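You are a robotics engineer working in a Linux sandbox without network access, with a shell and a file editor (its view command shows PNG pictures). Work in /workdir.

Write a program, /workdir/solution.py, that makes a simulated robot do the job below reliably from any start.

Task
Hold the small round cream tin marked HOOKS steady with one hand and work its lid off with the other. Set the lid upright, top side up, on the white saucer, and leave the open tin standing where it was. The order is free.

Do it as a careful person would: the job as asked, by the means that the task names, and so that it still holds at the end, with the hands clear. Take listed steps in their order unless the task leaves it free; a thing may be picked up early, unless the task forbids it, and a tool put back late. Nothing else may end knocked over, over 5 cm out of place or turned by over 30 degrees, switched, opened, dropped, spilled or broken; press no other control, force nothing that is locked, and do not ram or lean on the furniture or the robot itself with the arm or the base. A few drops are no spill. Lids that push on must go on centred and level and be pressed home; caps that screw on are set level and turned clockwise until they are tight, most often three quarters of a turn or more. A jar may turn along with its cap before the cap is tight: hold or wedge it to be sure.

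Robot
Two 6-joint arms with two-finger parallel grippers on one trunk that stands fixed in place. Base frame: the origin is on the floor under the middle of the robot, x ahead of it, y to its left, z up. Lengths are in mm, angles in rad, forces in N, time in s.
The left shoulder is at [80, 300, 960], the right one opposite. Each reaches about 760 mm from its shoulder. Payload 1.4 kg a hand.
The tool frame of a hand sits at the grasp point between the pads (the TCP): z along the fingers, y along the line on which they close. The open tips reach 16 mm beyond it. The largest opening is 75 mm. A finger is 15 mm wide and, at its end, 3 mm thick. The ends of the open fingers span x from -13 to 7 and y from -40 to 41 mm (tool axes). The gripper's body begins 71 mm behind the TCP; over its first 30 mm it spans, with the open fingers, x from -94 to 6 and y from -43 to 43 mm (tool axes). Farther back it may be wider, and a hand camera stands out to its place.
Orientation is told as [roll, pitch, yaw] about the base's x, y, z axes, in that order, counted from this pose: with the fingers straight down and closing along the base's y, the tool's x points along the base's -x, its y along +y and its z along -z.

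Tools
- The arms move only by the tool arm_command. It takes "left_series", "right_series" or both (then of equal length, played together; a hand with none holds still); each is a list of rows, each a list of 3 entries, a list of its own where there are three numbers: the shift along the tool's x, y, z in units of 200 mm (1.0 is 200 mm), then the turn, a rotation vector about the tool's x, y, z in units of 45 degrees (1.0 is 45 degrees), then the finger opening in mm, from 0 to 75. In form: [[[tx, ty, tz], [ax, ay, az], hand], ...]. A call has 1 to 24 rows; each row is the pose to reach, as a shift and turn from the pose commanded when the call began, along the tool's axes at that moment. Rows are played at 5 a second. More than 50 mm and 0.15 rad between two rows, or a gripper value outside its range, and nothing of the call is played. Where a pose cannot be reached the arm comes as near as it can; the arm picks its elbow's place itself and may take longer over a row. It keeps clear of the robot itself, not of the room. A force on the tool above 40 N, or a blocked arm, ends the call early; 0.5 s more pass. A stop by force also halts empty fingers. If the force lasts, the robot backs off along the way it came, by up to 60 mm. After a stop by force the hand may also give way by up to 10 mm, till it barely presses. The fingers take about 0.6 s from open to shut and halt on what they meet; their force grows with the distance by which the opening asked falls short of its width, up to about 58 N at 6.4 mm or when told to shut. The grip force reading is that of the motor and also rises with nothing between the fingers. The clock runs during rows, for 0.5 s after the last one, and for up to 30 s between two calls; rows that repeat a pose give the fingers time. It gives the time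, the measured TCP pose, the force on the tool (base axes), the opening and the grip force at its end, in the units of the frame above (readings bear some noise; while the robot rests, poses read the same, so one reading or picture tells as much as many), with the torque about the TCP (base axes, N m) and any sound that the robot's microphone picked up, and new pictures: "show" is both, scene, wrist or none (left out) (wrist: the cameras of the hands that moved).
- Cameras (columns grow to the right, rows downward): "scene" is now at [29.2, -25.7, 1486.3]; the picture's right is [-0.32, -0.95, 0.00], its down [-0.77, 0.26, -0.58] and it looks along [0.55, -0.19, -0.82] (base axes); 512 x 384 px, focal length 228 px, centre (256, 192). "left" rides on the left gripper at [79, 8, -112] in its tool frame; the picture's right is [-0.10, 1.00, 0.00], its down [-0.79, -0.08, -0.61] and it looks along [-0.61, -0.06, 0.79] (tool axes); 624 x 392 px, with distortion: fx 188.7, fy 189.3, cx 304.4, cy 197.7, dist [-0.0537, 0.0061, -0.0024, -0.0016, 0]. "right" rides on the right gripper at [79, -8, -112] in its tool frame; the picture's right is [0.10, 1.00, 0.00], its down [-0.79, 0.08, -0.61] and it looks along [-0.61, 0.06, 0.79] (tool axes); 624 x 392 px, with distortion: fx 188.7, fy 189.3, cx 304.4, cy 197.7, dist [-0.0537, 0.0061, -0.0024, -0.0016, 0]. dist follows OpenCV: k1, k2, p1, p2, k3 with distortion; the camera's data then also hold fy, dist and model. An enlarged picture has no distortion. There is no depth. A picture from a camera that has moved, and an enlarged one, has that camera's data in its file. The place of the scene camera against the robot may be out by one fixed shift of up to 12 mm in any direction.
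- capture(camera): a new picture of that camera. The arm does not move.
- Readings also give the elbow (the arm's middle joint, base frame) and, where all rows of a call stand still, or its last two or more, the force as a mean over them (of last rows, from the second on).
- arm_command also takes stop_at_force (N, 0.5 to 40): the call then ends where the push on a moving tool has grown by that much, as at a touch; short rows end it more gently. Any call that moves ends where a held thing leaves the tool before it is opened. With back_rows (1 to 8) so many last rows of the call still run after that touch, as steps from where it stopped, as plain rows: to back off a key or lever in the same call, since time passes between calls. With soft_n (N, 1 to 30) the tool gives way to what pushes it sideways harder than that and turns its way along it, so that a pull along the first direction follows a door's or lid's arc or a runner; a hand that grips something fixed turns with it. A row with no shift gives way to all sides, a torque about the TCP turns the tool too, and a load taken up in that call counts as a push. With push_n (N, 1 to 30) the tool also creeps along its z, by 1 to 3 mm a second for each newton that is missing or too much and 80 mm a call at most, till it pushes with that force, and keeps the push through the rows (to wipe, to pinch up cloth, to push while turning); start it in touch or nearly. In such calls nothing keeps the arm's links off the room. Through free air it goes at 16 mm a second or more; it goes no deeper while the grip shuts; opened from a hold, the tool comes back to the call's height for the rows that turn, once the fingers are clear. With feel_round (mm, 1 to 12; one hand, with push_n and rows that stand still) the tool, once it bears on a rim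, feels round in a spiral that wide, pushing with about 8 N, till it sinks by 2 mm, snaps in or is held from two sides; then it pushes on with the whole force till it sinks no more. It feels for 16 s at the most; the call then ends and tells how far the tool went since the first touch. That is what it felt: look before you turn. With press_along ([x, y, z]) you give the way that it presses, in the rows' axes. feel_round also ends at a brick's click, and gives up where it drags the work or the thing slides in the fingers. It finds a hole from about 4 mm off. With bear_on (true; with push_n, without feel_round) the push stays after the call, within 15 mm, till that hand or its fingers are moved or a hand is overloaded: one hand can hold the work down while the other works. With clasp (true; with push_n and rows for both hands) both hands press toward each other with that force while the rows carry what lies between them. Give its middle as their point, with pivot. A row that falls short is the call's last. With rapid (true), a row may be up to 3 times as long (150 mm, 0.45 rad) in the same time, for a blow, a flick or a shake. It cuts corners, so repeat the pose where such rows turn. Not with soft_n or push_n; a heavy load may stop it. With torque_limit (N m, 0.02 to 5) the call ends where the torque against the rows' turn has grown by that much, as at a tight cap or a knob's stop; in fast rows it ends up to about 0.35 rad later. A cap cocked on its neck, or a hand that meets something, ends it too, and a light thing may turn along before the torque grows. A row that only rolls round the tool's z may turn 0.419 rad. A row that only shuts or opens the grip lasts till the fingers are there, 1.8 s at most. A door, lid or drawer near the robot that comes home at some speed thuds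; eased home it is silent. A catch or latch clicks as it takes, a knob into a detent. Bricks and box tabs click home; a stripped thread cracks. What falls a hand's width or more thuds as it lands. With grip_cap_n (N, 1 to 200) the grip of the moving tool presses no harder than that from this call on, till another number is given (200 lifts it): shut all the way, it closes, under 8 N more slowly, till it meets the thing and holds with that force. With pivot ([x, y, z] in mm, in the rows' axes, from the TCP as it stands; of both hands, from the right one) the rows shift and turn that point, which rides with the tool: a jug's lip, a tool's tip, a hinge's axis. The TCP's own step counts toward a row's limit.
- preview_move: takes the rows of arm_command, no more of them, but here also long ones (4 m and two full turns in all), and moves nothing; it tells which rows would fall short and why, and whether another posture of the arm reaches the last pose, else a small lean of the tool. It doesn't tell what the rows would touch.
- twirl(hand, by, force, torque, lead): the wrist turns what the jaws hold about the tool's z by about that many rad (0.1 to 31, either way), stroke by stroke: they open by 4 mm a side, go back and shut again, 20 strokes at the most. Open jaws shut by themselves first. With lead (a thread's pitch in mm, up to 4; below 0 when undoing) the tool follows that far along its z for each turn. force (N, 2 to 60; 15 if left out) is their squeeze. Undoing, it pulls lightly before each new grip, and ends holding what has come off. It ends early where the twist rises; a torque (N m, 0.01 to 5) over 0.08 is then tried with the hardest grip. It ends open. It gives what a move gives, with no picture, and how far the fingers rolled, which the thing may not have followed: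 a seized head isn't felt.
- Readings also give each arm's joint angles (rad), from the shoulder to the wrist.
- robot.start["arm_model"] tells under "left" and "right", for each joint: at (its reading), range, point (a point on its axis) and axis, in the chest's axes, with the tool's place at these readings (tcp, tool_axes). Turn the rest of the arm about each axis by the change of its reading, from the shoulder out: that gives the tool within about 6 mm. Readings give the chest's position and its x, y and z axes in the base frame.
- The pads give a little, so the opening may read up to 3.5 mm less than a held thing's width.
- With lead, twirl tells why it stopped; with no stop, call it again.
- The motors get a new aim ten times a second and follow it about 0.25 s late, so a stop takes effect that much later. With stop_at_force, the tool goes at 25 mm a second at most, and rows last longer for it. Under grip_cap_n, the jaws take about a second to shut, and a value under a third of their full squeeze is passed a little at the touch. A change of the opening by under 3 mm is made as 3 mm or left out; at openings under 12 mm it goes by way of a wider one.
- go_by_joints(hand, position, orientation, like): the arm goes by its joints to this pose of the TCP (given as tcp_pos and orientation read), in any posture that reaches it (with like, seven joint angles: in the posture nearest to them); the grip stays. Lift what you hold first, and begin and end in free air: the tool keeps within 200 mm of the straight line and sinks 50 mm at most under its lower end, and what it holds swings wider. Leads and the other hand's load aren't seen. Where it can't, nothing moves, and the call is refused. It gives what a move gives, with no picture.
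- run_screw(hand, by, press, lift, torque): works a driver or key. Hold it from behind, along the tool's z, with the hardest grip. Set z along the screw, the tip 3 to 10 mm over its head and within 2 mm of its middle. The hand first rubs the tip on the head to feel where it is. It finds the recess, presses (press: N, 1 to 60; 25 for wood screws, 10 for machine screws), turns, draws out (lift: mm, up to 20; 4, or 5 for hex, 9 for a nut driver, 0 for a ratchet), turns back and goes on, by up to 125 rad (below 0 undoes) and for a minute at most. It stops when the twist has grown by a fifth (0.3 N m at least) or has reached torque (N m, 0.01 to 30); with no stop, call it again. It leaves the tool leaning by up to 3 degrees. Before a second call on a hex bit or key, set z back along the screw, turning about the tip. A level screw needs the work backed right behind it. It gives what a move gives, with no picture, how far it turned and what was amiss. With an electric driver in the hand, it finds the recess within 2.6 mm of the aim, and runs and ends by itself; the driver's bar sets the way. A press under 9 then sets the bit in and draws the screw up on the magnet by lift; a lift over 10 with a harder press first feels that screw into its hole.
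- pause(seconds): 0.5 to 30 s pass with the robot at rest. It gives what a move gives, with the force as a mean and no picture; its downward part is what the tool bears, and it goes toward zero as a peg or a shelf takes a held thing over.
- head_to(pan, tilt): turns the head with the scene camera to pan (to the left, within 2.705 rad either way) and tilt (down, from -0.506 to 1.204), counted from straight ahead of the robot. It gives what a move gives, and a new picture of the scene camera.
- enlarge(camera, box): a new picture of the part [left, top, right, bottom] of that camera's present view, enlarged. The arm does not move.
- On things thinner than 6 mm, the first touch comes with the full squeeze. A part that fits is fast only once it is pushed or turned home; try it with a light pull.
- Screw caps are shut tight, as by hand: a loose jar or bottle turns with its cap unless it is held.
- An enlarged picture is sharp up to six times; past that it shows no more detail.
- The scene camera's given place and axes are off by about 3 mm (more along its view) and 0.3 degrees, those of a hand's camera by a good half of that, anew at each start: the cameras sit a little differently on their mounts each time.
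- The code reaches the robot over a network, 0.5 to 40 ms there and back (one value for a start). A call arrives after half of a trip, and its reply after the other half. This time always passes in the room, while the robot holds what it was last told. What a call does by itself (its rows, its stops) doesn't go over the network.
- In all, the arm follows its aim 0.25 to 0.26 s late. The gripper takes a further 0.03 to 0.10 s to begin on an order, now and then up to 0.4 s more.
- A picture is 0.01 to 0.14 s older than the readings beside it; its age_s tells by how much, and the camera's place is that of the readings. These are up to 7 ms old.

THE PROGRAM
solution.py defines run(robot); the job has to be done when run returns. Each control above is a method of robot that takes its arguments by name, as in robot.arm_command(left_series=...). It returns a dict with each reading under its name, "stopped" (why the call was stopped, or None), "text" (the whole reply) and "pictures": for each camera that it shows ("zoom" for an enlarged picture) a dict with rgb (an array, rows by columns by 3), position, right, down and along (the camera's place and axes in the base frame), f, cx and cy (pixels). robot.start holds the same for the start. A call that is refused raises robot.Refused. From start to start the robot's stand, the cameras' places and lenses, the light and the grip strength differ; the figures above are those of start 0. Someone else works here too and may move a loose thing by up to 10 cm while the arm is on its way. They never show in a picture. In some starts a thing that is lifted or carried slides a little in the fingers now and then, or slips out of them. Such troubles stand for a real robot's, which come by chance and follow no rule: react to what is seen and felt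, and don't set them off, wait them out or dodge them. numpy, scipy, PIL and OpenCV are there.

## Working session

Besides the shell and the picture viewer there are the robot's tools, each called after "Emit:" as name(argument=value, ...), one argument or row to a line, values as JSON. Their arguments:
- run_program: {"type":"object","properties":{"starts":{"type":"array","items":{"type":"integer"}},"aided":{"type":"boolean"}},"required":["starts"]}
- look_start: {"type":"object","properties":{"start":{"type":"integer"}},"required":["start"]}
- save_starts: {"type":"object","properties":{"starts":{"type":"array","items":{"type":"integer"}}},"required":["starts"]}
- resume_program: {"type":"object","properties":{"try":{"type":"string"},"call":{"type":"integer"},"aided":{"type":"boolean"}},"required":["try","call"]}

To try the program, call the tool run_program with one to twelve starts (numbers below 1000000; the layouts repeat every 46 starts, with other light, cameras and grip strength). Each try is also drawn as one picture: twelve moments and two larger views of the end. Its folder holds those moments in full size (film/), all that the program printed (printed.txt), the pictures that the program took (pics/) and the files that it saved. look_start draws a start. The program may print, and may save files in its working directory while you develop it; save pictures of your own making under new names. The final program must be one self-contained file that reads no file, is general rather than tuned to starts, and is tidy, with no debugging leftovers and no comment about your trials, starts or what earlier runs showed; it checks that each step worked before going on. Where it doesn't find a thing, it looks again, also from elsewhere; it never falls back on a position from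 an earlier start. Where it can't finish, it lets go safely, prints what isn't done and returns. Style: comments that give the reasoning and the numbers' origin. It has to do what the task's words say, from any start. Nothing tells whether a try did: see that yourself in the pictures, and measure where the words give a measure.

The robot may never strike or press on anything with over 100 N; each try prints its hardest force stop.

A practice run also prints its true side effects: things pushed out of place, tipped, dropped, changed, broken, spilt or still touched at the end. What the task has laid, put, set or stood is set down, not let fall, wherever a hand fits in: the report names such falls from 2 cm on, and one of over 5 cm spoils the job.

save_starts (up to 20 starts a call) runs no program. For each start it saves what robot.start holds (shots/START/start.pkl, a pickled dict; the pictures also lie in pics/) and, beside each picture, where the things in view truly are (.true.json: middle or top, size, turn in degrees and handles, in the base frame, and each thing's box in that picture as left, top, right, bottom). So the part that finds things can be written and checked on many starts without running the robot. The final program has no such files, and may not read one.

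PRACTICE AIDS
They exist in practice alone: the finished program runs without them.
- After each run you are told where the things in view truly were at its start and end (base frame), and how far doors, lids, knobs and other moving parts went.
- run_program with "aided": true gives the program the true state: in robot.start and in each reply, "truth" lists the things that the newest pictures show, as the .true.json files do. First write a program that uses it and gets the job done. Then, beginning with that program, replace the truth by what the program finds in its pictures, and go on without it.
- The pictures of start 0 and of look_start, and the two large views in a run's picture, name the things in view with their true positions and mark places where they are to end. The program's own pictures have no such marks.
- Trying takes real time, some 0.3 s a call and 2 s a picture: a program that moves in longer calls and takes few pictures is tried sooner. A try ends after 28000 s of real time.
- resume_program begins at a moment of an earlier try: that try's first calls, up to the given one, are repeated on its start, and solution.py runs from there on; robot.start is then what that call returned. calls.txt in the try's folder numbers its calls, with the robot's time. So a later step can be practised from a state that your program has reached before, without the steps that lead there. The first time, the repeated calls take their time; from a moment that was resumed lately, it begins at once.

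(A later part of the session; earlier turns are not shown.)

View /workdir/pics/m1.png

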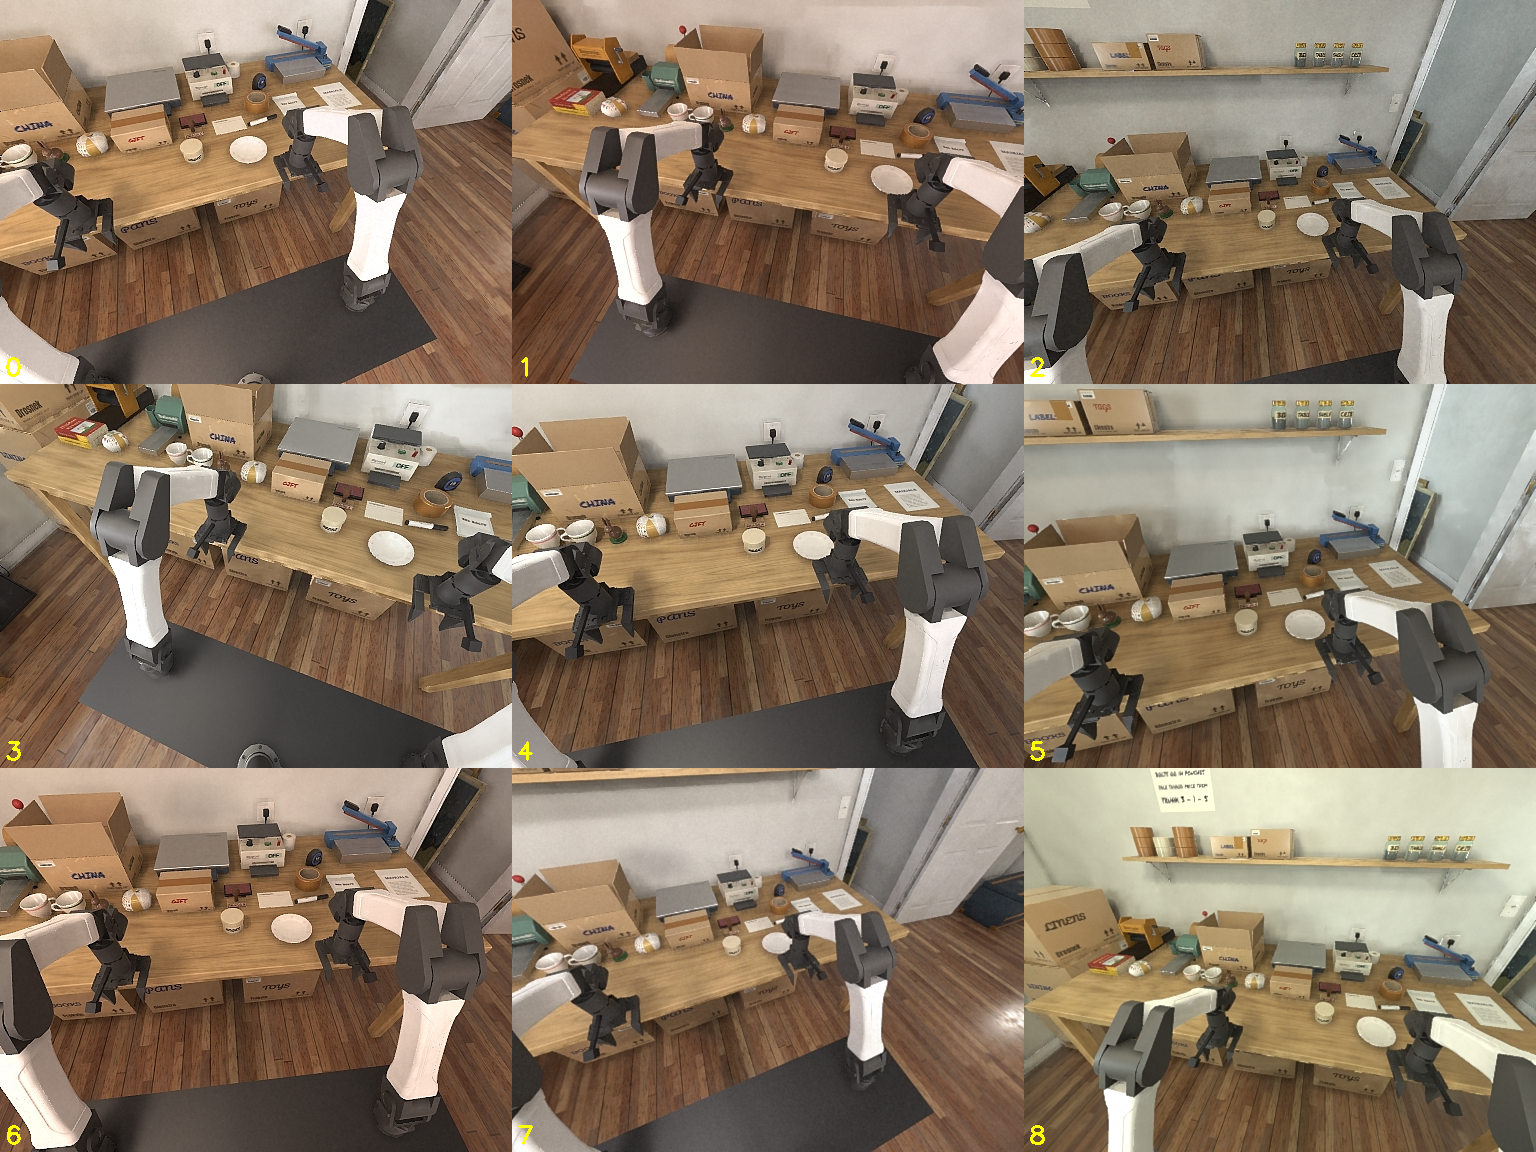

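```bash
cd /workdir; cat > solution.py <<'E'
import numpy as np
def proj(p,X):
    d=np.array(X)-p['position']
    z=d@p['along']
    return p['cx']+p['f']*(d@p['right'])/z, p['cy']+p['f']*(d@p['down'])/z
def run(robot):
    print(robot.start['truth'])
    r=robot.head_to(pan=-0.15,tilt=0.75)
    print(r['text'])
    p=r['pictures']['scene']
    T={t['name']:t for t in r['truth']['things']} if isinstance(r['truth'],dict) else {t['name']:t for t in r['truth']}
    for n,h in (('tin',20),('tin',40),('pink-rimmed saucer',32),('tin',100)):
        u,v=proj(p,T[n]['centre'])
        z=robot.enlarge(camera='scene',box=[int(u-h*4/3),int(v-h),int(u+h*4/3),int(v+h)])
        print(z['text']); print({k:(v if k!='rgb' else v.shape) for k,v in z['pictures']['zoom'].items()}, z.keys())
    print([a for a in dir(robot) if not a.startswith('_')])
    r=robot.preview_move(right_series=[[[-1.3,1.5,-0.3],[0,0,0],75]])
    print(r)
E
```

```text
(no output)
```

Emit:
run_program(
  starts=[0],
  aided=true,
)

```text
start 0: the program ran to its end; ended at 1 s after 6 calls; force stops 0; side effects: none; picture: runs/004_start0/film.png
truly, at the start (base frame, mm): tin middle [670.0, 0.0, 886.0], turned -90.0 degrees; pink-rimmed saucer middle [630.0, -200.0, 868.0], turned -90.0 degrees; marker pen middle [780.0, -310.0, 869.0], turned -82.0 degrees; tin lid middle [670.0, 0.0, 908.0], turned -90.0 degrees; contents card middle [805.0, -170.0, 860.0], turned -90.0 degrees; wrapped bundle middle [830.0, 350.0, 888.0], turned -80.0 degrees; rabbit figurine middle [809.0, 471.0, 910.0], turned 160.0 degrees
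truly, at the end (base frame, mm): tin middle [670.0, 0.0, 886.0], turned -90.0 degrees; pink-rimmed saucer middle [630.0, -200.0, 868.0], turned -90.0 degrees; marker pen middle [780.0, -310.0, 869.0], turned -82.0 degrees; tin lid middle [670.0, 0.0, 908.0], turned -90.0 degrees; contents card middle [805.0, -170.0, 860.0], turned -90.0 degrees; wrapped bundle middle [830.0, 350.0, 888.0], turned -80.0 degrees; rabbit figurine middle [809.0, 471.0, 910.0], turned 160.0 degrees
9886,  0.    ]), 'down': array([-0.6744,  0.1029, -0.7311]), 'along': array([ 0.7228, -0.1103, -0.6822]), 'f': 1089.0, 'cx': 392.4, 'cy': 153.7, 'age_s': 0.027, 'rgb': (384, 512, 3)} dict_keys(['stopped', 'text', '4.78 times; it has an f, cx and cy of its own', 'truth', 'pictures'])
6.00 times; it has an f, cx and cy of its own
{'position': array([  44.6,  -13.9, 1503.7]), 'right': array([-0.1508, -0.9886,  0.    ]), 'down': array([-0.6744,  0.1029, -0.7311]), 'along': array([ 0.7228, -0.1103, -0.6822]), 'f': 1365.5, 'cx': 109.0, 'cy': 114.0, 'age_s': 0.023, 'rgb': (384, 512, 3)} dict_keys(['stopped', 'text', '6.00 times; it has an f, cx and cy of its own', 'truth', 'pictures'])
1.92 times; it has an f, cx and cy of its own
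{'position': array([  44.6,  -13.9, 1503.7]), 'right': array([-0.1508, -0.9886,  0.    ]), 'down': array([-0.6744,  0.1029, -0.7312]), 'along': array([ 0.7228, -0.1103, -0.6822]), 'f': 436.4, 'cx': 310.7, 'cy': 176.7, 'age_s': 0.02, 'rgb': (384, 512, 3)} dict_keys(['stopped', 'text', '1.92 times; it has an f, cx and cy of its own', 'truth', 'pictures'])
['Refused', 'start']
{'stopped': None, 'text': 'right hand would fall short: row 1 (row 1: joint 4 at its end (1 is at the shoulder); short by 247.0 mm and 0.0 rad; no clear posture reaches the last pose from here)', 'right hand would fall short': 'row 1 (row 1: joint 4 at its end (1 is at the shoulder); short by 247.0 mm and 0.0 rad; no clear posture reaches the last pose from here)', 'truth': [{'name': 'tin', 'centre': [670.0, 0.0, 886.0], 'size': [71.0, 71.0, 51.0], 'yaw': -90.0, 'tilt': 0, 'foot_top_z': [860.0, 911.0]}, {'name': 'pink-rimmed saucer', 'centre': [630.0, -200.0, 868.0], 'size': [139.0, 139.0, 16.0], 'yaw': -90.0, 'tilt': 0, 'foot_top_z': [860.0, 875.0]}, {'name': 'marker pen', 'centre': [780.0, -310.0, 869.0], 'size': [135.0, 20.0, 18.0], 'yaw': -82.0, 'tilt': 0, 'foot_top_z': [860.0, 878.0]}, {'name': 'tin lid', 'centre': [670.0, 0.0, 908.0], 'size': [78.0, 78.0, 13.0], 'yaw': -90.0, 'tilt': 0, 'foot_top_z': [902.0, 915.0]}, {'name': 'contents card', 'centre': [805.0, -170.0, 860.0], 'size': [130.0, 90.0, 1.0], 'yaw': -90.0, 'tilt': 0, 'foot_top_z': [860.0, 861.0]}, {'name': 'wrapped bundle', 'centre': [830.0, 350.0, 888.0], 'size': [100.0, 94.0, 56.0], 'yaw': -80.0, 'tilt': 0, 'foot_top_z': [860.0, 916.0]}, {'name': 'rabbit figurine', 'centre': [809.0, 471.0, 910.0], 'size': [63.0, 60.0, 100.0], 'yaw': 160.0, 'tilt': 0, 'foot_top_z': [860.0, 960.0]}], 'pictures': {}}
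```

```bash
cd /workdir; ls -R runs/004_start0; cat runs/004_start0/calls.txt; cut -c1-300 runs/004_start0/printed.txt | head -40; python3 -c "
import cv2,glob,numpy as np
fs=sorted(glob.glob('runs/004_start0/pics/*zoom*.png'))
ims=[cv2.imread(f) for f in fs]
print([i.shape for i in ims])
cv2.imwrite('pics/z.png',np.vstack([np.hstack(ims[:2]),np.hstack(ims[2:4])]))
"
```

```text
runs/004_start0:
calls.txt
film
film.png
pics
printed.txt
solution.py

runs/004_start0/film:
00_0s.png
01_0s.png
02_0s.png
03_1s.png
04_1s.png
05_1s.png
06_1s.png
07_1s.png
08_1s.png
09_1s.png
10_1s.png
11_1s.png

runs/004_start0/pics:
000_left.json
000_left.png
000_right.json
000_right.png
000_scene.json
000_scene.png
001_scene.json
001_scene.png
002_zoom.json
002_zoom.png
003_zoom.json
003_zoom.png
004_zoom.json
004_zoom.png
005_zoom.json
005_zoom.png
1 1.2 s head_to
2 1.2 s enlarge
3 1.2 s enlarge
4 1.3 s enlarge
5 1.3 s enlarge
6 1.4 s preview_move
[{'name': 'tin', 'centre': [670.0, 0.0, 886.0], 'size': [71.0, 71.0, 51.0], 'yaw': -90.0, 'tilt': 0, 'foot_top_z': [860.0, 911.0]}, {'name': 'pink-rimmed saucer', 'centre': [630.0, -200.0, 868.0], 'size': [139.0, 139.0, 16.0], 'yaw': -90.0, 'tilt': 0, 'foot_top_z': [860.0, 875.0]}, {'name': 'marker 
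time: 1.2
left_tcp_pos: [394.1, 303.1, 889.0]
left_orientation: [0.005, 0.012, 0.001]
left_contact_force: [0.1, 0.7, -0.2]
left_wrist_torque: [0.01, 0.01, 0.0]
left_gripper_width: 75.0
left_grasp_force: 0.0
left_joint angles: [-0.005, 0.464, 0.0, 1.618, 1.072, 1.576, -0.003]
left_elbow: [197.9, 301.1, 1196.0]
right_tcp_pos: [396.7, -299.4, 884.1]
right_orientation: [-0.007, 0.002, 0.01]
right_contact_force: [-0.4, -0.2, -0.9]
right_wrist_torque: [-0.04, -0.01, 0.02]
right_gripper_width: 75.0
right_grasp_force: 0.1
right_joint angles: [0.005, 0.469, 0.0, 1.628, 1.047, 1.578, -0.005]
right_elbow: [198.9, -299.0, 1195.9]
chest position: [0.0, 0.1, 959.8]
chest axes: [[1.0, 0.0, 0.0], [0.0, 1.0, 0.0], [0.0, 0.0, 1.0]]
head pan, tilt: [-0.152, 0.75]
9.60 times; it has an f, cx and cy of its own
{'position': array([  44.6,  -13.9, 1503.7]), 'right': array([-0.1509, -0.9886,  0.    ]), 'down': array([-0.6744,  0.1029, -0.7311]), 'along': array([ 0.7228, -0.1103, -0.6822]), 'f': 2184.8, 'cx': 529.6, 'cy': 115.2, 'age_s': 0.02, 'rgb': (384, 512, 3)} dict_keys(['stopped', 'text', '9.60 times; i
4.78 times; it has an f, cx and cy of its own
{'position': array([  44.6,  -13.9, 1503.7]), 'right': array([-0.1508, -0.9886,  0.    ]), 'down': array([-0.6744,  0.1029, -0.7311]), 'along': array([ 0.7228, -0.1103, -0.6822]), 'f': 1089.0, 'cx': 392.4, 'cy': 153.7, 'age_s': 0.027, 'rgb': (384, 512, 3)} dict_keys(['stopped', 'text', '4.78 times; 
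6.00 times; it has an f, cx and cy of its own
{'position': array([  44.6,  -13.9, 1503.7]), 'right': array([-0.1508, -0.9886,  0.    ]), 'down': array([-0.6744,  0.1029, -0.7311]), 'along': array([ 0.7228, -0.1103, -0.6822]), 'f': 1365.5, 'cx': 109.0, 'cy': 114.0, 'age_s': 0.023, 'rgb': (384, 512, 3)} dict_keys(['stopped', 'text', '6.00 times; 
1.92 times; it has an f, cx and cy of its own
{'position': array([  44.6,  -13.9, 1503.7]), 'right': array([-0.1508, -0.9886,  0.    ]), 'down': array([-0.6744,  0.1029, -0.7312]), 'along': array([ 0.7228, -0.1103, -0.6822]), 'f': 436.4, 'cx': 310.7, 'cy': 176.7, 'age_s': 0.02, 'rgb': (384, 512, 3)} dict_keys(['stopped', 'text', '1.92 times; it
['Refused', 'start']
{'stopped': None, 'text': 'right hand would fall short: row 1 (row 1: joint 4 at its end (1 is at the shoulder); short by 247.0 mm and 0.0 rad; no clear posture reaches the last pose from here)', 'right hand would fall short': 'row 1 (row 1: joint 4 at its end (1 is at the shoulder); short by 247.0 
[(384, 512, 3), (384, 512, 3), (384, 512, 3), (384, 512, 3)]
```

View /workdir/pics/z.png

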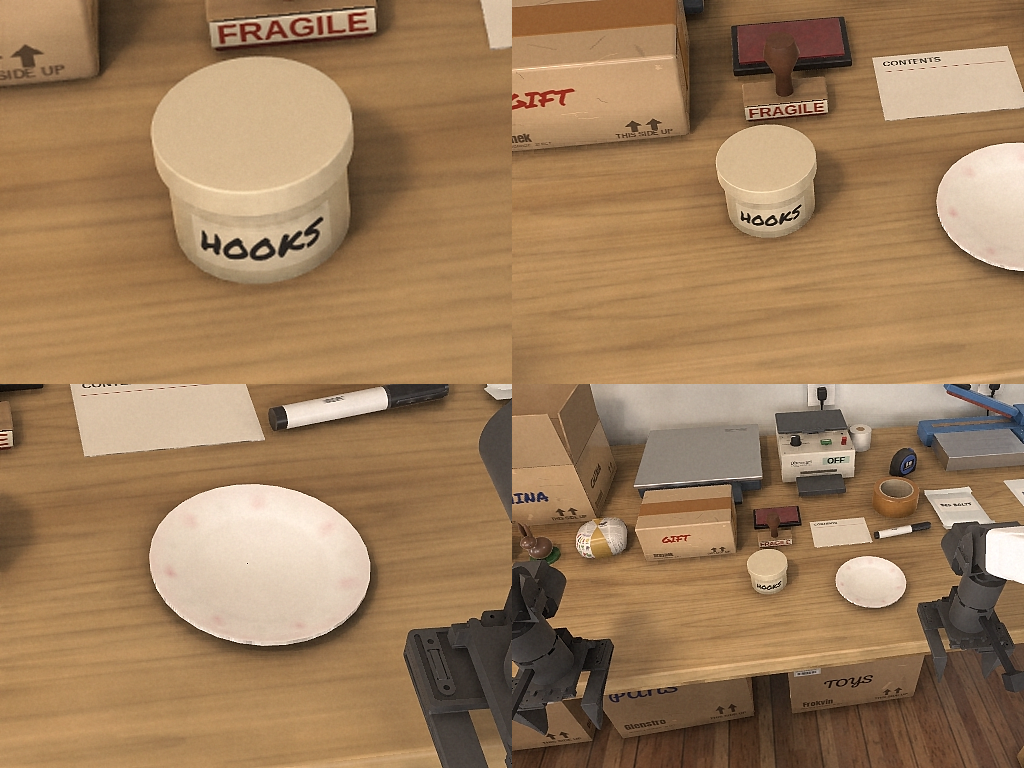

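View /workdir/runs/004_start0/film.png

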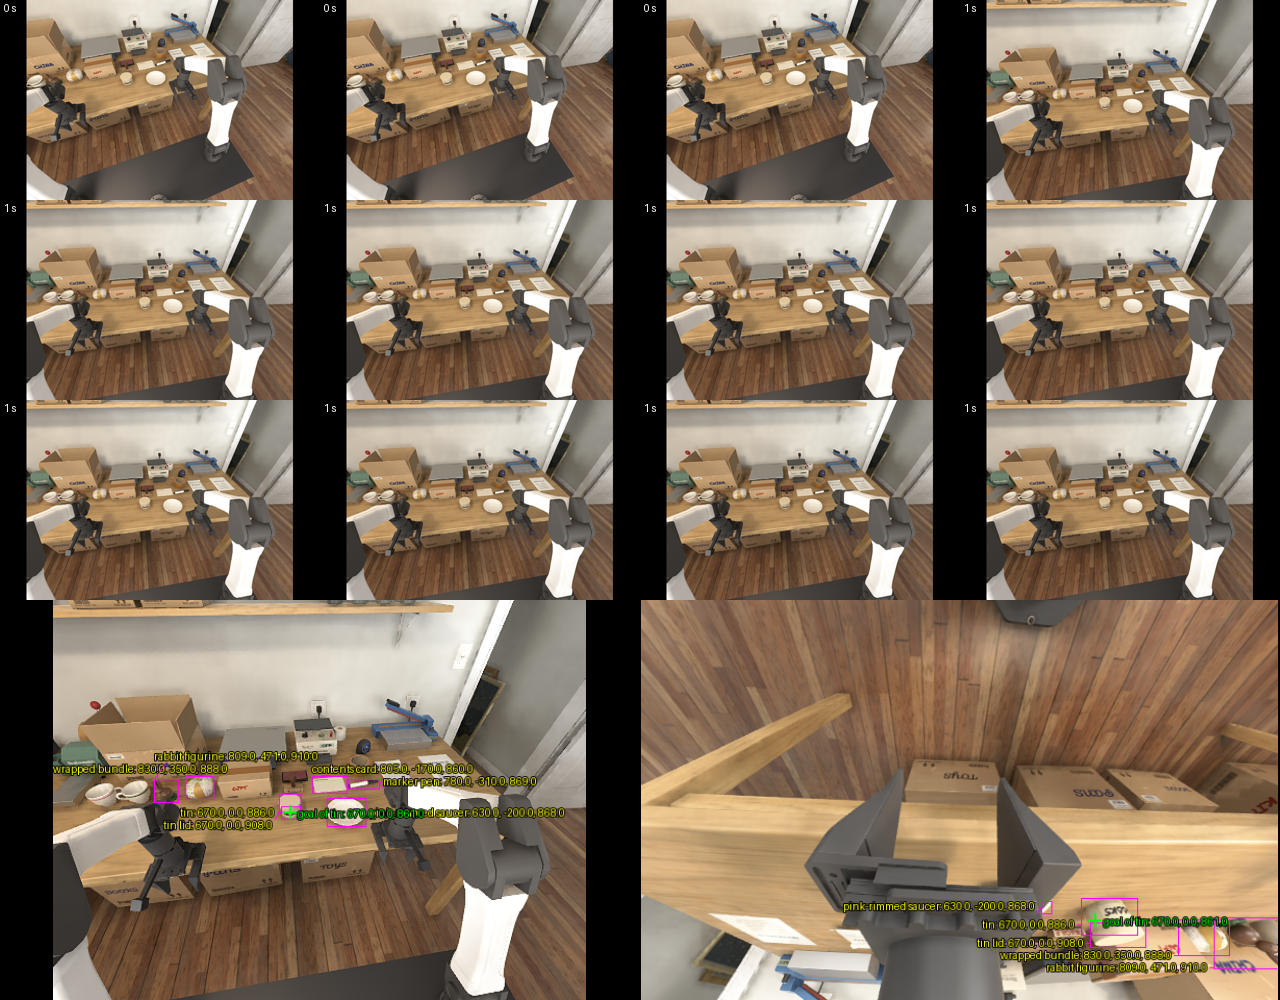

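```bash
cd /workdir; cat > kin.py <<'E'
import numpy as np, pickle
from scipy.spatial.transform import Rotation as Rot
from scipy.optimize import least_squares
d=pickle.load(open('shots/0/start.pkl','rb'))
AM=d['arm_model']; CH=np.array(d['chest position'])
def fk(side,q,pts=False):
    m=AM[side]; R=np.eye(3); t=np.zeros(3); P=[]
    for i in range(7):
        a=np.array(m['axis'][i]); p=np.array(m['point'][i])
        P.append(R@p+t+CH)
        if not a.any(): continue
        Ri=Rot.from_rotvec(a/np.linalg.norm(a)*(q[i]-m['at'][i])).as_matrix()
        t=R@(p-Ri@p)+t; R=R@Ri
    pos=R@np.array(m['tcp'])+t+CH; Rt=R@np.array(m['tool_axes']).T
    return (pos,Rt,P) if pts else (pos,Rt)
def tool(az,th,roll=0):
    z=np.array([np.cos(az)*np.cos(th),np.sin(az)*np.cos(th),-np.sin(th)])
    y=np.array([-np.sin(az),np.cos(az),0])
    R=np.c_[np.cross(y,z),y,z]
    return R@Rot.from_rotvec([0,0,roll]).as_matrix()
def ik(side,pos,R,q0=None):
    m=AM[side]; idx=[0,1,3,4,5,6]; rg=np.array(m['range'])[idx]
    def f(x):
        q=np.zeros(7); q[idx]=x; p,Rt=fk(side,q)
        return np.r_[p-pos,300*Rot.from_matrix(Rt@R.T).as_rotvec()]
    x0=np.array(m['at'] if q0 is None else q0)[idx]
    s=least_squares(f,x0,bounds=(rg[:,0],rg[:,1]))
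    q=np.zeros(7); q[idx]=s.x
    return q,np.linalg.norm(s.fun)
if __name__=='__main__':
    np.set_printoptions(precision=2,suppress=True,linewidth=150)
    for side,sy in (('left',300),('right',-300)):
        for y in (0,-50,-100):
            az=np.arctan2(y-sy,670-60)
            for back,z in ((20,895),(10,885),(22,915)):
                out=[]
                for th in range(20,70,5):
                    p=np.array([670,y,z])-back*np.array([np.cos(az),np.sin(az),0])
                    q,e=ik(side,p,tool(az,np.radians(th)))
                    out.append(f'{th}:{q[3]:.2f}' if e<1 else f'{th}:X{e:.0f}')
                print(side,y,back,z,round(np.degrees(az)),' '.join(out))
E
python3 kin.py
```

```text
left 0 20 895 -26 20:1.39 25:1.29 30:1.15 35:0.99 40:0.75 45:X2 50:X18 55:X35 60:X51 65:X67
left 0 10 885 -26 20:1.33 25:1.22 30:1.08 35:0.90 40:0.62 45:X8 50:X24 55:X40 60:X56 65:X73
left 0 22 915 -26 20:1.38 25:1.27 30:1.13 35:0.95 40:0.70 45:X5 50:X21 55:X38 60:X54 65:X70
left -50 20 895 -30 20:1.21 25:1.09 30:0.92 35:0.68 40:X5 45:X20 50:X36 55:X52 60:X69 65:X85
left -50 10 885 -30 20:1.14 25:1.01 30:0.83 35:0.51 40:X11 45:X26 50:X42 55:X58 60:X74 65:X90
left -50 22 915 -30 20:1.20 25:1.07 30:0.90 35:0.63 40:X7 45:X23 50:X39 55:X55 60:X71 65:X88
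left -100 20 895 -33 20:0.97 25:0.80 30:0.50 35:X11 40:X26 45:X41 50:X56 55:X72 60:X88 65:X105
left -100 10 885 -33 20:0.87 25:0.66 30:X3 35:X17 40:X32 45:X47 50:X62 55:X78 60:X94 65:X110
left -100 22 915 -33 20:0.96 25:0.78 30:0.42 35:X13 40:X28 45:X43 50:X59 55:X75 60:X91 65:X107
right 0 20 895 26 20:1.39 25:1.29 30:1.16 35:0.99 40:0.75 45:X2 50:X18 55:X35 60:X51 65:X67
right 0 10 885 26 20:1.33 25:1.22 30:1.08 35:0.90 40:0.62 45:X8 50:X24 55:X40 60:X56 65:X73
right 0 22 915 26 20:1.38 25:1.27 30:1.13 35:0.95 40:0.70 45:X5 50:X21 55:X38 60:X54 65:X71
right -50 20 895 22 20:1.53 25:1.43 30:1.32 35:1.18 40:1.00 45:0.75 50:X3 55:X19 60:X36 65:X52
right -50 10 885 22 20:1.47 25:1.38 30:1.26 35:1.11 40:0.92 45:0.63 50:X8 55:X25 60:X41 65:X57
right -50 22 915 22 20:1.52 25:1.42 30:1.30 35:1.15 40:0.96 45:0.69 50:X6 55:X22 60:X39 65:X55
right -100 20 895 18 20:1.64 25:1.55 30:1.44 35:1.31 40:1.16 45:0.96 50:0.69 55:X6 60:X23 65:X39
right -100 10 885 18 20:1.58 25:1.49 30:1.39 35:1.25 40:1.09 45:0.88 50:0.55 55:X12 60:X28 65:X44
right -100 22 915 18 20:1.63 25:1.53 30:1.42 35:1.29 40:1.12 45:0.92 50:0.60 55:X10 60:X26 65:X43
```

```bash
cd /workdir; cat > lib.py <<'E'
import numpy as np, cv2, pickle
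from scipy.spatial.transform import Rotation as Rot
np.set_printoptions(precision=1,suppress=True,linewidth=170)
R0=np.diag([-1.,1,-1])
def tool(az,th,roll=0):
    az,th,roll=np.radians([az,th,roll])
    z=np.array([np.cos(az)*np.cos(th),np.sin(az)*np.cos(th),-np.sin(th)])
    y=np.array([-np.sin(az),np.cos(az),0])
    return np.c_[np.cross(y,z),y,z]@Rot.from_rotvec([0,0,roll]).as_matrix()
def rv(R): return Rot.from_matrix(R).as_rotvec()
def mat(v): return Rot.from_rotvec(v).as_matrix()
def proj(p,X):
    d=np.array(X,float)-p['position']; z=d@p['along']
    x,y=(d@p['right'])/z,(d@p['down'])/z
    if 'dist' in p:
        k1,k2,p1,p2,k3=p['dist']; r2=x*x+y*y; k=1+k1*r2+k2*r2**2+k3*r2**3
        x,y=x*k+2*p1*x*y+p2*(r2+2*x*x), y*k+p1*(r2+2*y*y)+2*p2*x*y
    return np.stack([p['cx']+p['f']*x,p['cy']+p.get('fy',p['f'])*y],-1)
class Bot:
    def __init__(s,robot):
        s.r=robot; s.last=robot.start
        s.cmd={h:s.pose(h) for h in ('left','right')}
        s.grip={h:s.last[h+'_gripper_width'] for h in ('left','right')}
        s.shots=[]
    def pose(s,h):
        return np.array(s.last[h+'_tcp_pos']),Rot.from_euler('xyz',s.last[h+'_orientation']).as_matrix()@R0
    def truth(s,r=None):
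        return {t['name']:t for t in (r or s.last).get('truth',[])}
    def rep(s,h,tag=''):
        p,R=s.pose(h); c,Rc=s.cmd[h]; L=s.last
        print(f"{tag} t={L['time']} {h[0]} p={p} p-cmd={p-c} rot={np.degrees(rv(R@Rc.T))} F={np.array(L[h+'_contact_force'])} T={L[h+'_wrist_torque']} w={L[h+'_gripper_width']} g={L[h+'_grasp_force']}",L['stopped'] or '',
              [l for l in L['text'].split('\n') if not l.startswith(('left_','right_','chest','head pan','time:'))] or '')
    def play(s,paths,**kw):
        a={}
        for h,path in paths.items():
            p0,Rc=s.cmd[h]
            a[h+'_series']=[[(Rc.T@(p-p0)/200).tolist(),(rv(Rc.T@R)/(np.pi/4)).tolist(),float(g)] for p,R,g in path]
        s.last=s.r.arm_command(**a,**kw)
        for h,path in paths.items():
            s.cmd[h]=path[-1][:2] if not s.last['stopped'] else s.pose(h); s.grip[h]=path[-1][2]
        return s.last
    def move(s,goals,step=30,astep=0.1,hold=0,**kw):
        n=1; G={}
        for h,g in goals.items():
            p0,Rc=s.cmd[h]; p=p0 if g[0] is None else np.array(g[0],float); R=Rc if g[1] is None else g[1]
            G[h]=(p0,Rc,p-p0,rv(R@Rc.T),g[2] if len(g)>2 else s.grip[h])
            n=max(n,int(np.ceil(np.linalg.norm(G[h][2])/step)),int(np.ceil(np.linalg.norm(G[h][3])/astep)))
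        ts=list(np.arange(1,n+1)/n)+[1]*hold
        for i in range(0,len(ts),24):
            r=s.play({h:[(p0+t*dp,mat(t*dr)@Rc,g) for t in ts[i:i+24]] for h,(p0,Rc,dp,dr,g) in G.items()},**kw)
            if r['stopped']: break
        return r
    def settle(s,h,p,R,n=2,**kw):
        for i in range(n):
            pm,Rm=s.pose(h); c,Rc=s.cmd[h]
            s.move({h:(c+p-pm,R@Rm.T@Rc)},**kw)
    def keep(s,name,pic,r):
        s.shots.append(dict(name=name,pic=pic,read={k:v for k,v in s.last.items() if k not in('pictures','truth')},truth=r.get('truth')))
        pickle.dump(s.shots,open('shots.pkl','wb'))
        return pic
    def cap(s,cam,name=''):
        r=s.r.capture(camera=cam); s.seen=s.truth(r); return s.keep(name or cam,r['pictures'][cam],r)
    def zoom(s,cam,pic,X,hh,name=''):
        u,v=proj(pic,X); H,W=pic['rgb'].shape[:2]; hw=hh*W/H
        u=np.clip(u,hw,W-hw); v=np.clip(v,hh,H-hh)
        r=s.r.enlarge(camera=cam,box=[int(u-hw),int(v-hh),int(u+hw),int(v+hh)]); s.seen=s.truth(r)
        return s.keep(name or cam+'_z',r['pictures']['zoom'],r)
E
cat > exp.py <<'E'
def run(robot):
    b=Bot(robot)
    r=b.last=robot.head_to(pan=0,tilt=0.8); sc=r['pictures']['scene']
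    b.move({'right':([397,-300,1000],None),'left':([397,300,1000],None)}); b.rep('right'); b.rep('left')
    # right hand seen along its y, then along its x
    for R,p in ((tool(90,45,0),[400,0,1100]),(tool(90,0,-45),[400,30,1150]),(tool(90,0,45),[400,30,1150])):
        b.move({'right':(p,R)}); b.rep('right'); print(b.last['right_joint angles'])
        p,R=b.pose('right')
        b.zoom('scene',sc,p+R@[-15,0,-70],65)
    b.zoom('scene',sc,p+R@[0,0,-20],32)
    b.cap('right')
    b.move({'right':([400,30,1150],tool(90,0,-45))}); p,R=b.pose('right')
    b.zoom('scene',sc,p+R@[0,0,-20],32)
E
cat lib.py exp.py > solution.py
cat > show.py <<'E'
import sys,pickle,cv2,numpy as np,glob
def load(run):
    f=glob.glob(f'runs/{run}*/**/shots.pkl',recursive=True)[0]
    return pickle.load(open(f,'rb'))
def montage(ims,out,cols=2):
    H=max(i.shape[0] for i in ims); W=max(i.shape[1] for i in ims)
    ims=[cv2.copyMakeBorder(i,0,H-i.shape[0],0,W-i.shape[1],0) for i in ims]
    while len(ims)%cols: ims.append(ims[0]*0)
    cv2.imwrite(out,np.vstack([np.hstack(ims[i:i+cols]) for i in range(0,len(ims),cols)])[...,::-1])
if __name__=='__main__':
    S=load(sys.argv[1]); cols=int(sys.argv[2]); idx=[int(a) for a in sys.argv[3:]] or range(len(S))
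    ims=[]
    for i in idx:
        im=S[i]['pic']['rgb'].copy(); cv2.putText(im,f"{i} {S[i]['name']}",(4,16),0,0.55,(0,255,255),2); ims.append(im)
    montage(ims,'pics/v.png',cols)
E
```

```text
(no output)
```

Emit:
run_program(
  starts=[0],
  aided=true,
)

```text
start 0: the program ran to its end; ended at 18 s after 12 calls; force stops 0; side effects: none; picture: runs/005_start0/film.png
truly, at the start (base frame, mm): tin middle [670.0, 0.0, 886.0], turned -90.0 degrees; pink-rimmed saucer middle [630.0, -200.0, 868.0], turned -90.0 degrees; marker pen middle [780.0, -310.0, 869.0], turned -82.0 degrees; tin lid middle [670.0, 0.0, 908.0], turned -90.0 degrees; contents card middle [805.0, -170.0, 860.0], turned -90.0 degrees; wrapped bundle middle [830.0, 350.0, 888.0], turned -80.0 degrees; rabbit figurine middle [809.0, 471.0, 910.0], turned 160.0 degrees
truly, at the end (base frame, mm): tin middle [670.0, 0.0, 886.0], turned -90.0 degrees; tin lid middle [670.0, 0.0, 908.0], turned -90.0 degrees; pink-rimmed saucer middle [630.0, -200.0, 868.0], turned -90.0 degrees
 t=2.6 r p=[ 396.  -299.8  997.7] p-cmd=[-1.   0.2 -2.3] rot=[-0.   0.2  0.1] F=[-4.4  0.5 -3.3] T=[0.01, -0.1, -0.01] w=75.0 g=0.1  ["left joints allow a turn about the tool's z of: [2.094, -2.094]", "right joints allow a turn about the tool's z of: [2.094, -2.094]"]
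 t=2.6 l p=[395.8 301.9 996.4] p-cmd=[-1.2  1.9 -3.6] rot=[-0.   0.4 -0. ] F=[-2.9  0.6 -2.3] T=[0.0, -0.07, -0.07] w=75.0 g=0.0  ["left joints allow a turn about the tool's z of: [2.094, -2.094]", "right joints allow a turn about the tool's z of: [2.094, -2.094]"]
 t=6.8 r p=[ 400.8   -3.3 1101.7] p-cmd=[ 0.8 -3.3  1.7] rot=[ 0.1 -0.4 -0.4] F=[-8.6 -3.3 -7.2] T=[-0.06, -0.09, -0.07] w=75.0 g=0.1  ["right joints allow a turn about the tool's z of: [2.967, -1.222]"]
[0.555, 0.483, 0.0, 0.824, 1.339, 0.932, -0.845]
 t=9.6 r p=[ 401.4   31.4 1151.9] p-cmd=[1.4 1.4 1.9] rot=[ 0.1 -0.3 -0.1] F=[2.1 2.4 3.3] T=[-0.01, 0.04, -0.08] w=75.0 g=0.0  ["right joints allow a turn about the tool's z of: [2.793, -1.222]"]
[0.49, 0.031, 0.0, 1.946, -0.41, 0.492, -0.787]
 t=13.5 r p=[ 397.1   30.2 1149.9] p-cmd=[-2.9  0.2 -0.1] rot=[-0.2 -0.2  0.1] F=[-7.5 -2.6 -2.6] T=[-0.05, 0.04, -0.05] w=75.0 g=0.0  ["right joints allow a turn about the tool's z of: [1.222, -2.793]"]
[0.419, 0.227, 0.0, 1.724, -0.374, 0.419, 0.777]
```

```bash
cd /workdir; ls runs/005_start0; python3 show.py 005 3
```

```text
calls.txt
film
film.png
pics
printed.txt
shots.pkl
solution.py
```

View /workdir/pics/v.png

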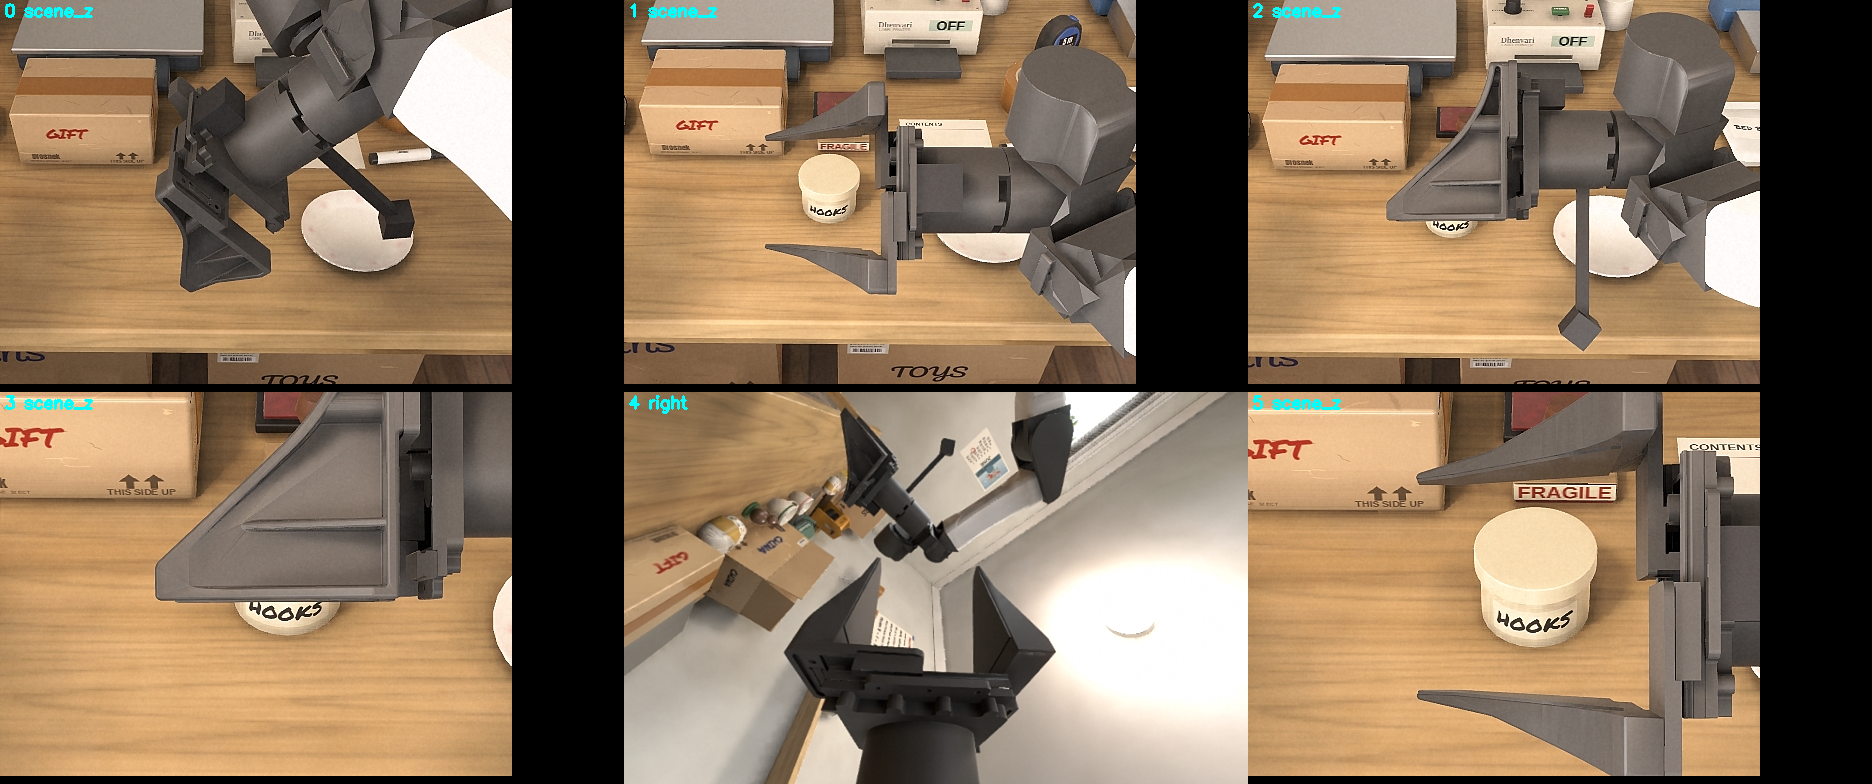

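```bash
cd /workdir; cat > exp.py <<'E'
def run(robot):
    b=Bot(robot)
    r=b.last=robot.head_to(pan=0,tilt=0.8); sc=b.keep('scene',r['pictures']['scene'],r)
    T=b.truth(); c=np.array(T['tin']['centre'])
    b.move({'right':([397,-300,1000],None),'left':([397,300,1000],None)})
    b.move({'left':([700,170,990],tool(-10,10))}); b.rep('left')
    r=b.move({'left':([700,170,880],None)},step=5,stop_at_force=14); b.rep('left','touch')
    p,R=b.pose('left'); b.zoom('scene',sc,p+R@[30,0,-70],45); b.cap('left')
    b.move({'left':([700,170,1000],None)})
    b.move({'left':([450,250,1000],tool(-26,38))})
    az=26; R=tool(az,42); u=np.array([np.cos(np.radians(az)),np.sin(np.radians(az)),0])
    for back,up in ((110,100),(80,50),(60,25)):
        p=c-back*u+[0,0,up]
        b.move({'right':(p,R)}); b.settle('right',p,R); b.rep('right')
        w=b.cap('right'); b.zoom('right',w,c,70)
        print(b.seen.get('tin'))
    b.zoom('scene',sc,c,32)
E
cat lib.py exp.py > solution.py
python3 - <<'E'
from show import *
from lib import *
S=load('005')
def back(p,uv,P,n):
    d=p['along']+p['right']*(uv[0]-p['cx'])/p['f']+p['down']*(uv[1]-p['cy'])/p['f']
    return p['position']+d*((P-p['position'])@n)/(d@n)
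def pose(L,h): return np.array(L[h+'_tcp_pos']),Rot.from_euler('xyz',L[h+'_orientation']).as_matrix()@R0
s=S[3]; p,R=pose(s['read'],'right'); print(R, s['pic']['position'],R.T@(s['pic']['position']-p))
sg=np.sign((s['pic']['position']-p)@R[:,1])
for uv in [(157,206),(156,176),(200,133),(260,73),(300,30),(322,0),(400,208),(280,208)]:
    print(uv,R.T@(back(s['pic'],uv,p+sg*39*R[:,1],R[:,1])-p))
s=S[2]
for uv in [(335,350),(310,330),(331,308),(354,327),(330,250),(342,250)]:
    print(uv,R.T@(back(s['pic'],uv,p-8*R[:,1],R[:,1])-p))
E
```

```text
[[-0.7 -0.7 -0. ]
 [-0.   0.   1. ]
 [-0.7  0.7 -0. ]] [  43.1    0.  1499.3] [  1.5 497.4 -30.7]
(157, 206) [ 4.2 39.  13.6]
(156, 176) [-5.9 39.  13.9]
(200, 133) [-20.4  39.   -1. ]
(260, 73) [-40.6  39.  -21.3]
(300, 30) [-55.1  39.  -34.9]
(322, 0) [-65.1  39.  -42.3]
(400, 208) [  5.1  39.  -68.6]
(280, 208) [  5.  39. -28.]
(335, 350) [ 103.6   -8.  -129.6]
(310, 330) [  88.4   -8.  -110.6]
(331, 308) [  71.8   -8.  -126.5]
(354, 327) [  86.2   -8.  -143.9]
(330, 250) [  27.9   -8.  -125.7]
(342, 250) [  27.9   -8.  -134.8]
```

Emit:
run_program(
  starts=[0],
  aided=true,
)

```text
start 0: the program ran to its end; ended at 23 s after 24 calls; force stops 0; side effects: none; picture: runs/006_start0/film.png
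truly, at the start (base frame, mm): tin middle [670.0, 0.0, 886.0], turned -90.0 degrees; pink-rimmed saucer middle [630.0, -200.0, 868.0], turned -90.0 degrees; marker pen middle [780.0, -310.0, 869.0], turned -82.0 degrees; tin lid middle [670.0, 0.0, 908.0], turned -90.0 degrees; contents card middle [805.0, -170.0, 860.0], turned -90.0 degrees; wrapped bundle middle [830.0, 350.0, 888.0], turned -80.0 degrees; rabbit figurine middle [809.0, 471.0, 910.0], turned 160.0 degrees
truly, at the end (base frame, mm): tin middle [670.0, 0.0, 886.0], turned -90.0 degrees; tin lid middle [670.0, 0.0, 908.0], turned -90.0 degrees; rubber stamp middle [790.0, -20.0, 898.0], turned -90.0 degrees; pink-rimmed saucer middle [630.0, -200.0, 868.0], turned -90.0 degrees; contents card middle [805.0, -170.0, 860.0], turned -90.0 degrees; ink pad middle [875.0, -30.0, 866.0], turned -90.0 degrees; small parcel middle [832.0, 160.0, 905.0], turned -90.0 degrees; marker pen middle [780.0, -310.0, 869.0], turned -82.0 degrees; packing tape roll middle [890.0, -320.0, 884.0], turned -90.0 degrees; wrapped bundle middle [830.0, 350.0, 888.0], turned -80.0 degrees; rabbit figurine middle [809.0, 471.0, 910.0], turned 160.0 degrees
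truly, parts that move: china carton right flap turns from 0 (shut) to 190 (open) degrees: 96 at the start, 96 to 96 on the way, 96 at the end; china carton front flap turns from 0 (shut) to 190 (open) degrees: 96 at the start, 96 to 96 on the way, 96 at the end; parcel scale tare key slides from 0 (shut) to 3 (open) mm: -0 at the start, -0 to -0 on the way, -0 at the end
 t=6.1 l p=[697.4 173.1 990.1] p-cmd=[-2.6  3.1  0.1] rot=[-0.   0.6  0.2] F=[ 0.6 -1.  -0.3] T=[-0.02, 0.11, 0.05] w=75.0 g=0.0  ["left joints allow a turn about the tool's z of: [1.92, -1.92]"]
touch t=10.7 l p=[707.7 169.3 945.4] p-cmd=[0. 0. 0.] rot=[0. 0. 0.] F=[ 0.2 -0.2 -0.3] T=[0.05, 0.25, 0.08] w=75.0 g=0.0 stopped in row 20 (left hand): the force on the tool changed by as much as was asked; the commanded pose now lies on the row's line, as far along as the tool got ["left joints allow a turn about the tool's z of: [1.92, -1.92]", "stopped in row 20 (left hand): the force on the tool changed by as much as was asked; the commanded pose now lies on the row's line, as far along as the tool got"]
 t=18.3 r p=[572.7 -47.1 987.2] p-cmd=[-0.9 -1.5  1.3] rot=[0.4 0.1 0.1] F=[-5.7 -2.5 -2.3] T=[0.03, -0.03, 0.01] w=75.0 g=0.1  ["right joints allow a turn about the tool's z of: [2.094, -2.094]"]
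{'name': 'tin', 'centre': [670.0, 0.0, 886.0], 'size': [71.0, 71.0, 51.0], 'yaw': -90.0, 'tilt': 0, 'foot_top_z': [860.0, 911.0]}
 t=20.7 r p=[600.3 -33.8 940.1] p-cmd=[-1.4 -0.9  4.7] rot=[ 0.1 -0.3  0. ] F=[-1.9 -0.5  0.7] T=[-0.07, 0.01, 0.03] w=75.0 g=0.1  ["right joints allow a turn about the tool's z of: [2.094, -2.094]"]
{'name': 'tin', 'centre': [670.0, 0.0, 886.0], 'size': [71.0, 71.0, 51.0], 'yaw': -90.0, 'tilt': 0, 'foot_top_z': [860.0, 911.0]}
 t=23.0 r p=[617.1 -26.4 911.3] p-cmd=[-3.  -0.7  1.1] rot=[-0.   0.3  0. ] F=[-8.  -3.8 -0.4] T=[0.0, -0.01, 0.01] w=75.0 g=0.1  ["right joints allow a turn about the tool's z of: [2.094, -2.094]"]
{'name': 'tin', 'centre': [670.0, 0.0, 886.0], 'size': [71.0, 71.0, 51.0], 'yaw': -90.0, 'tilt': 0, 'foot_top_z': [860.0, 911.0]}
```

```bash
cd /workdir; python3 show.py 006 3 1 2 3 4 5 6 7 8 9
```

```text
(no output)
```

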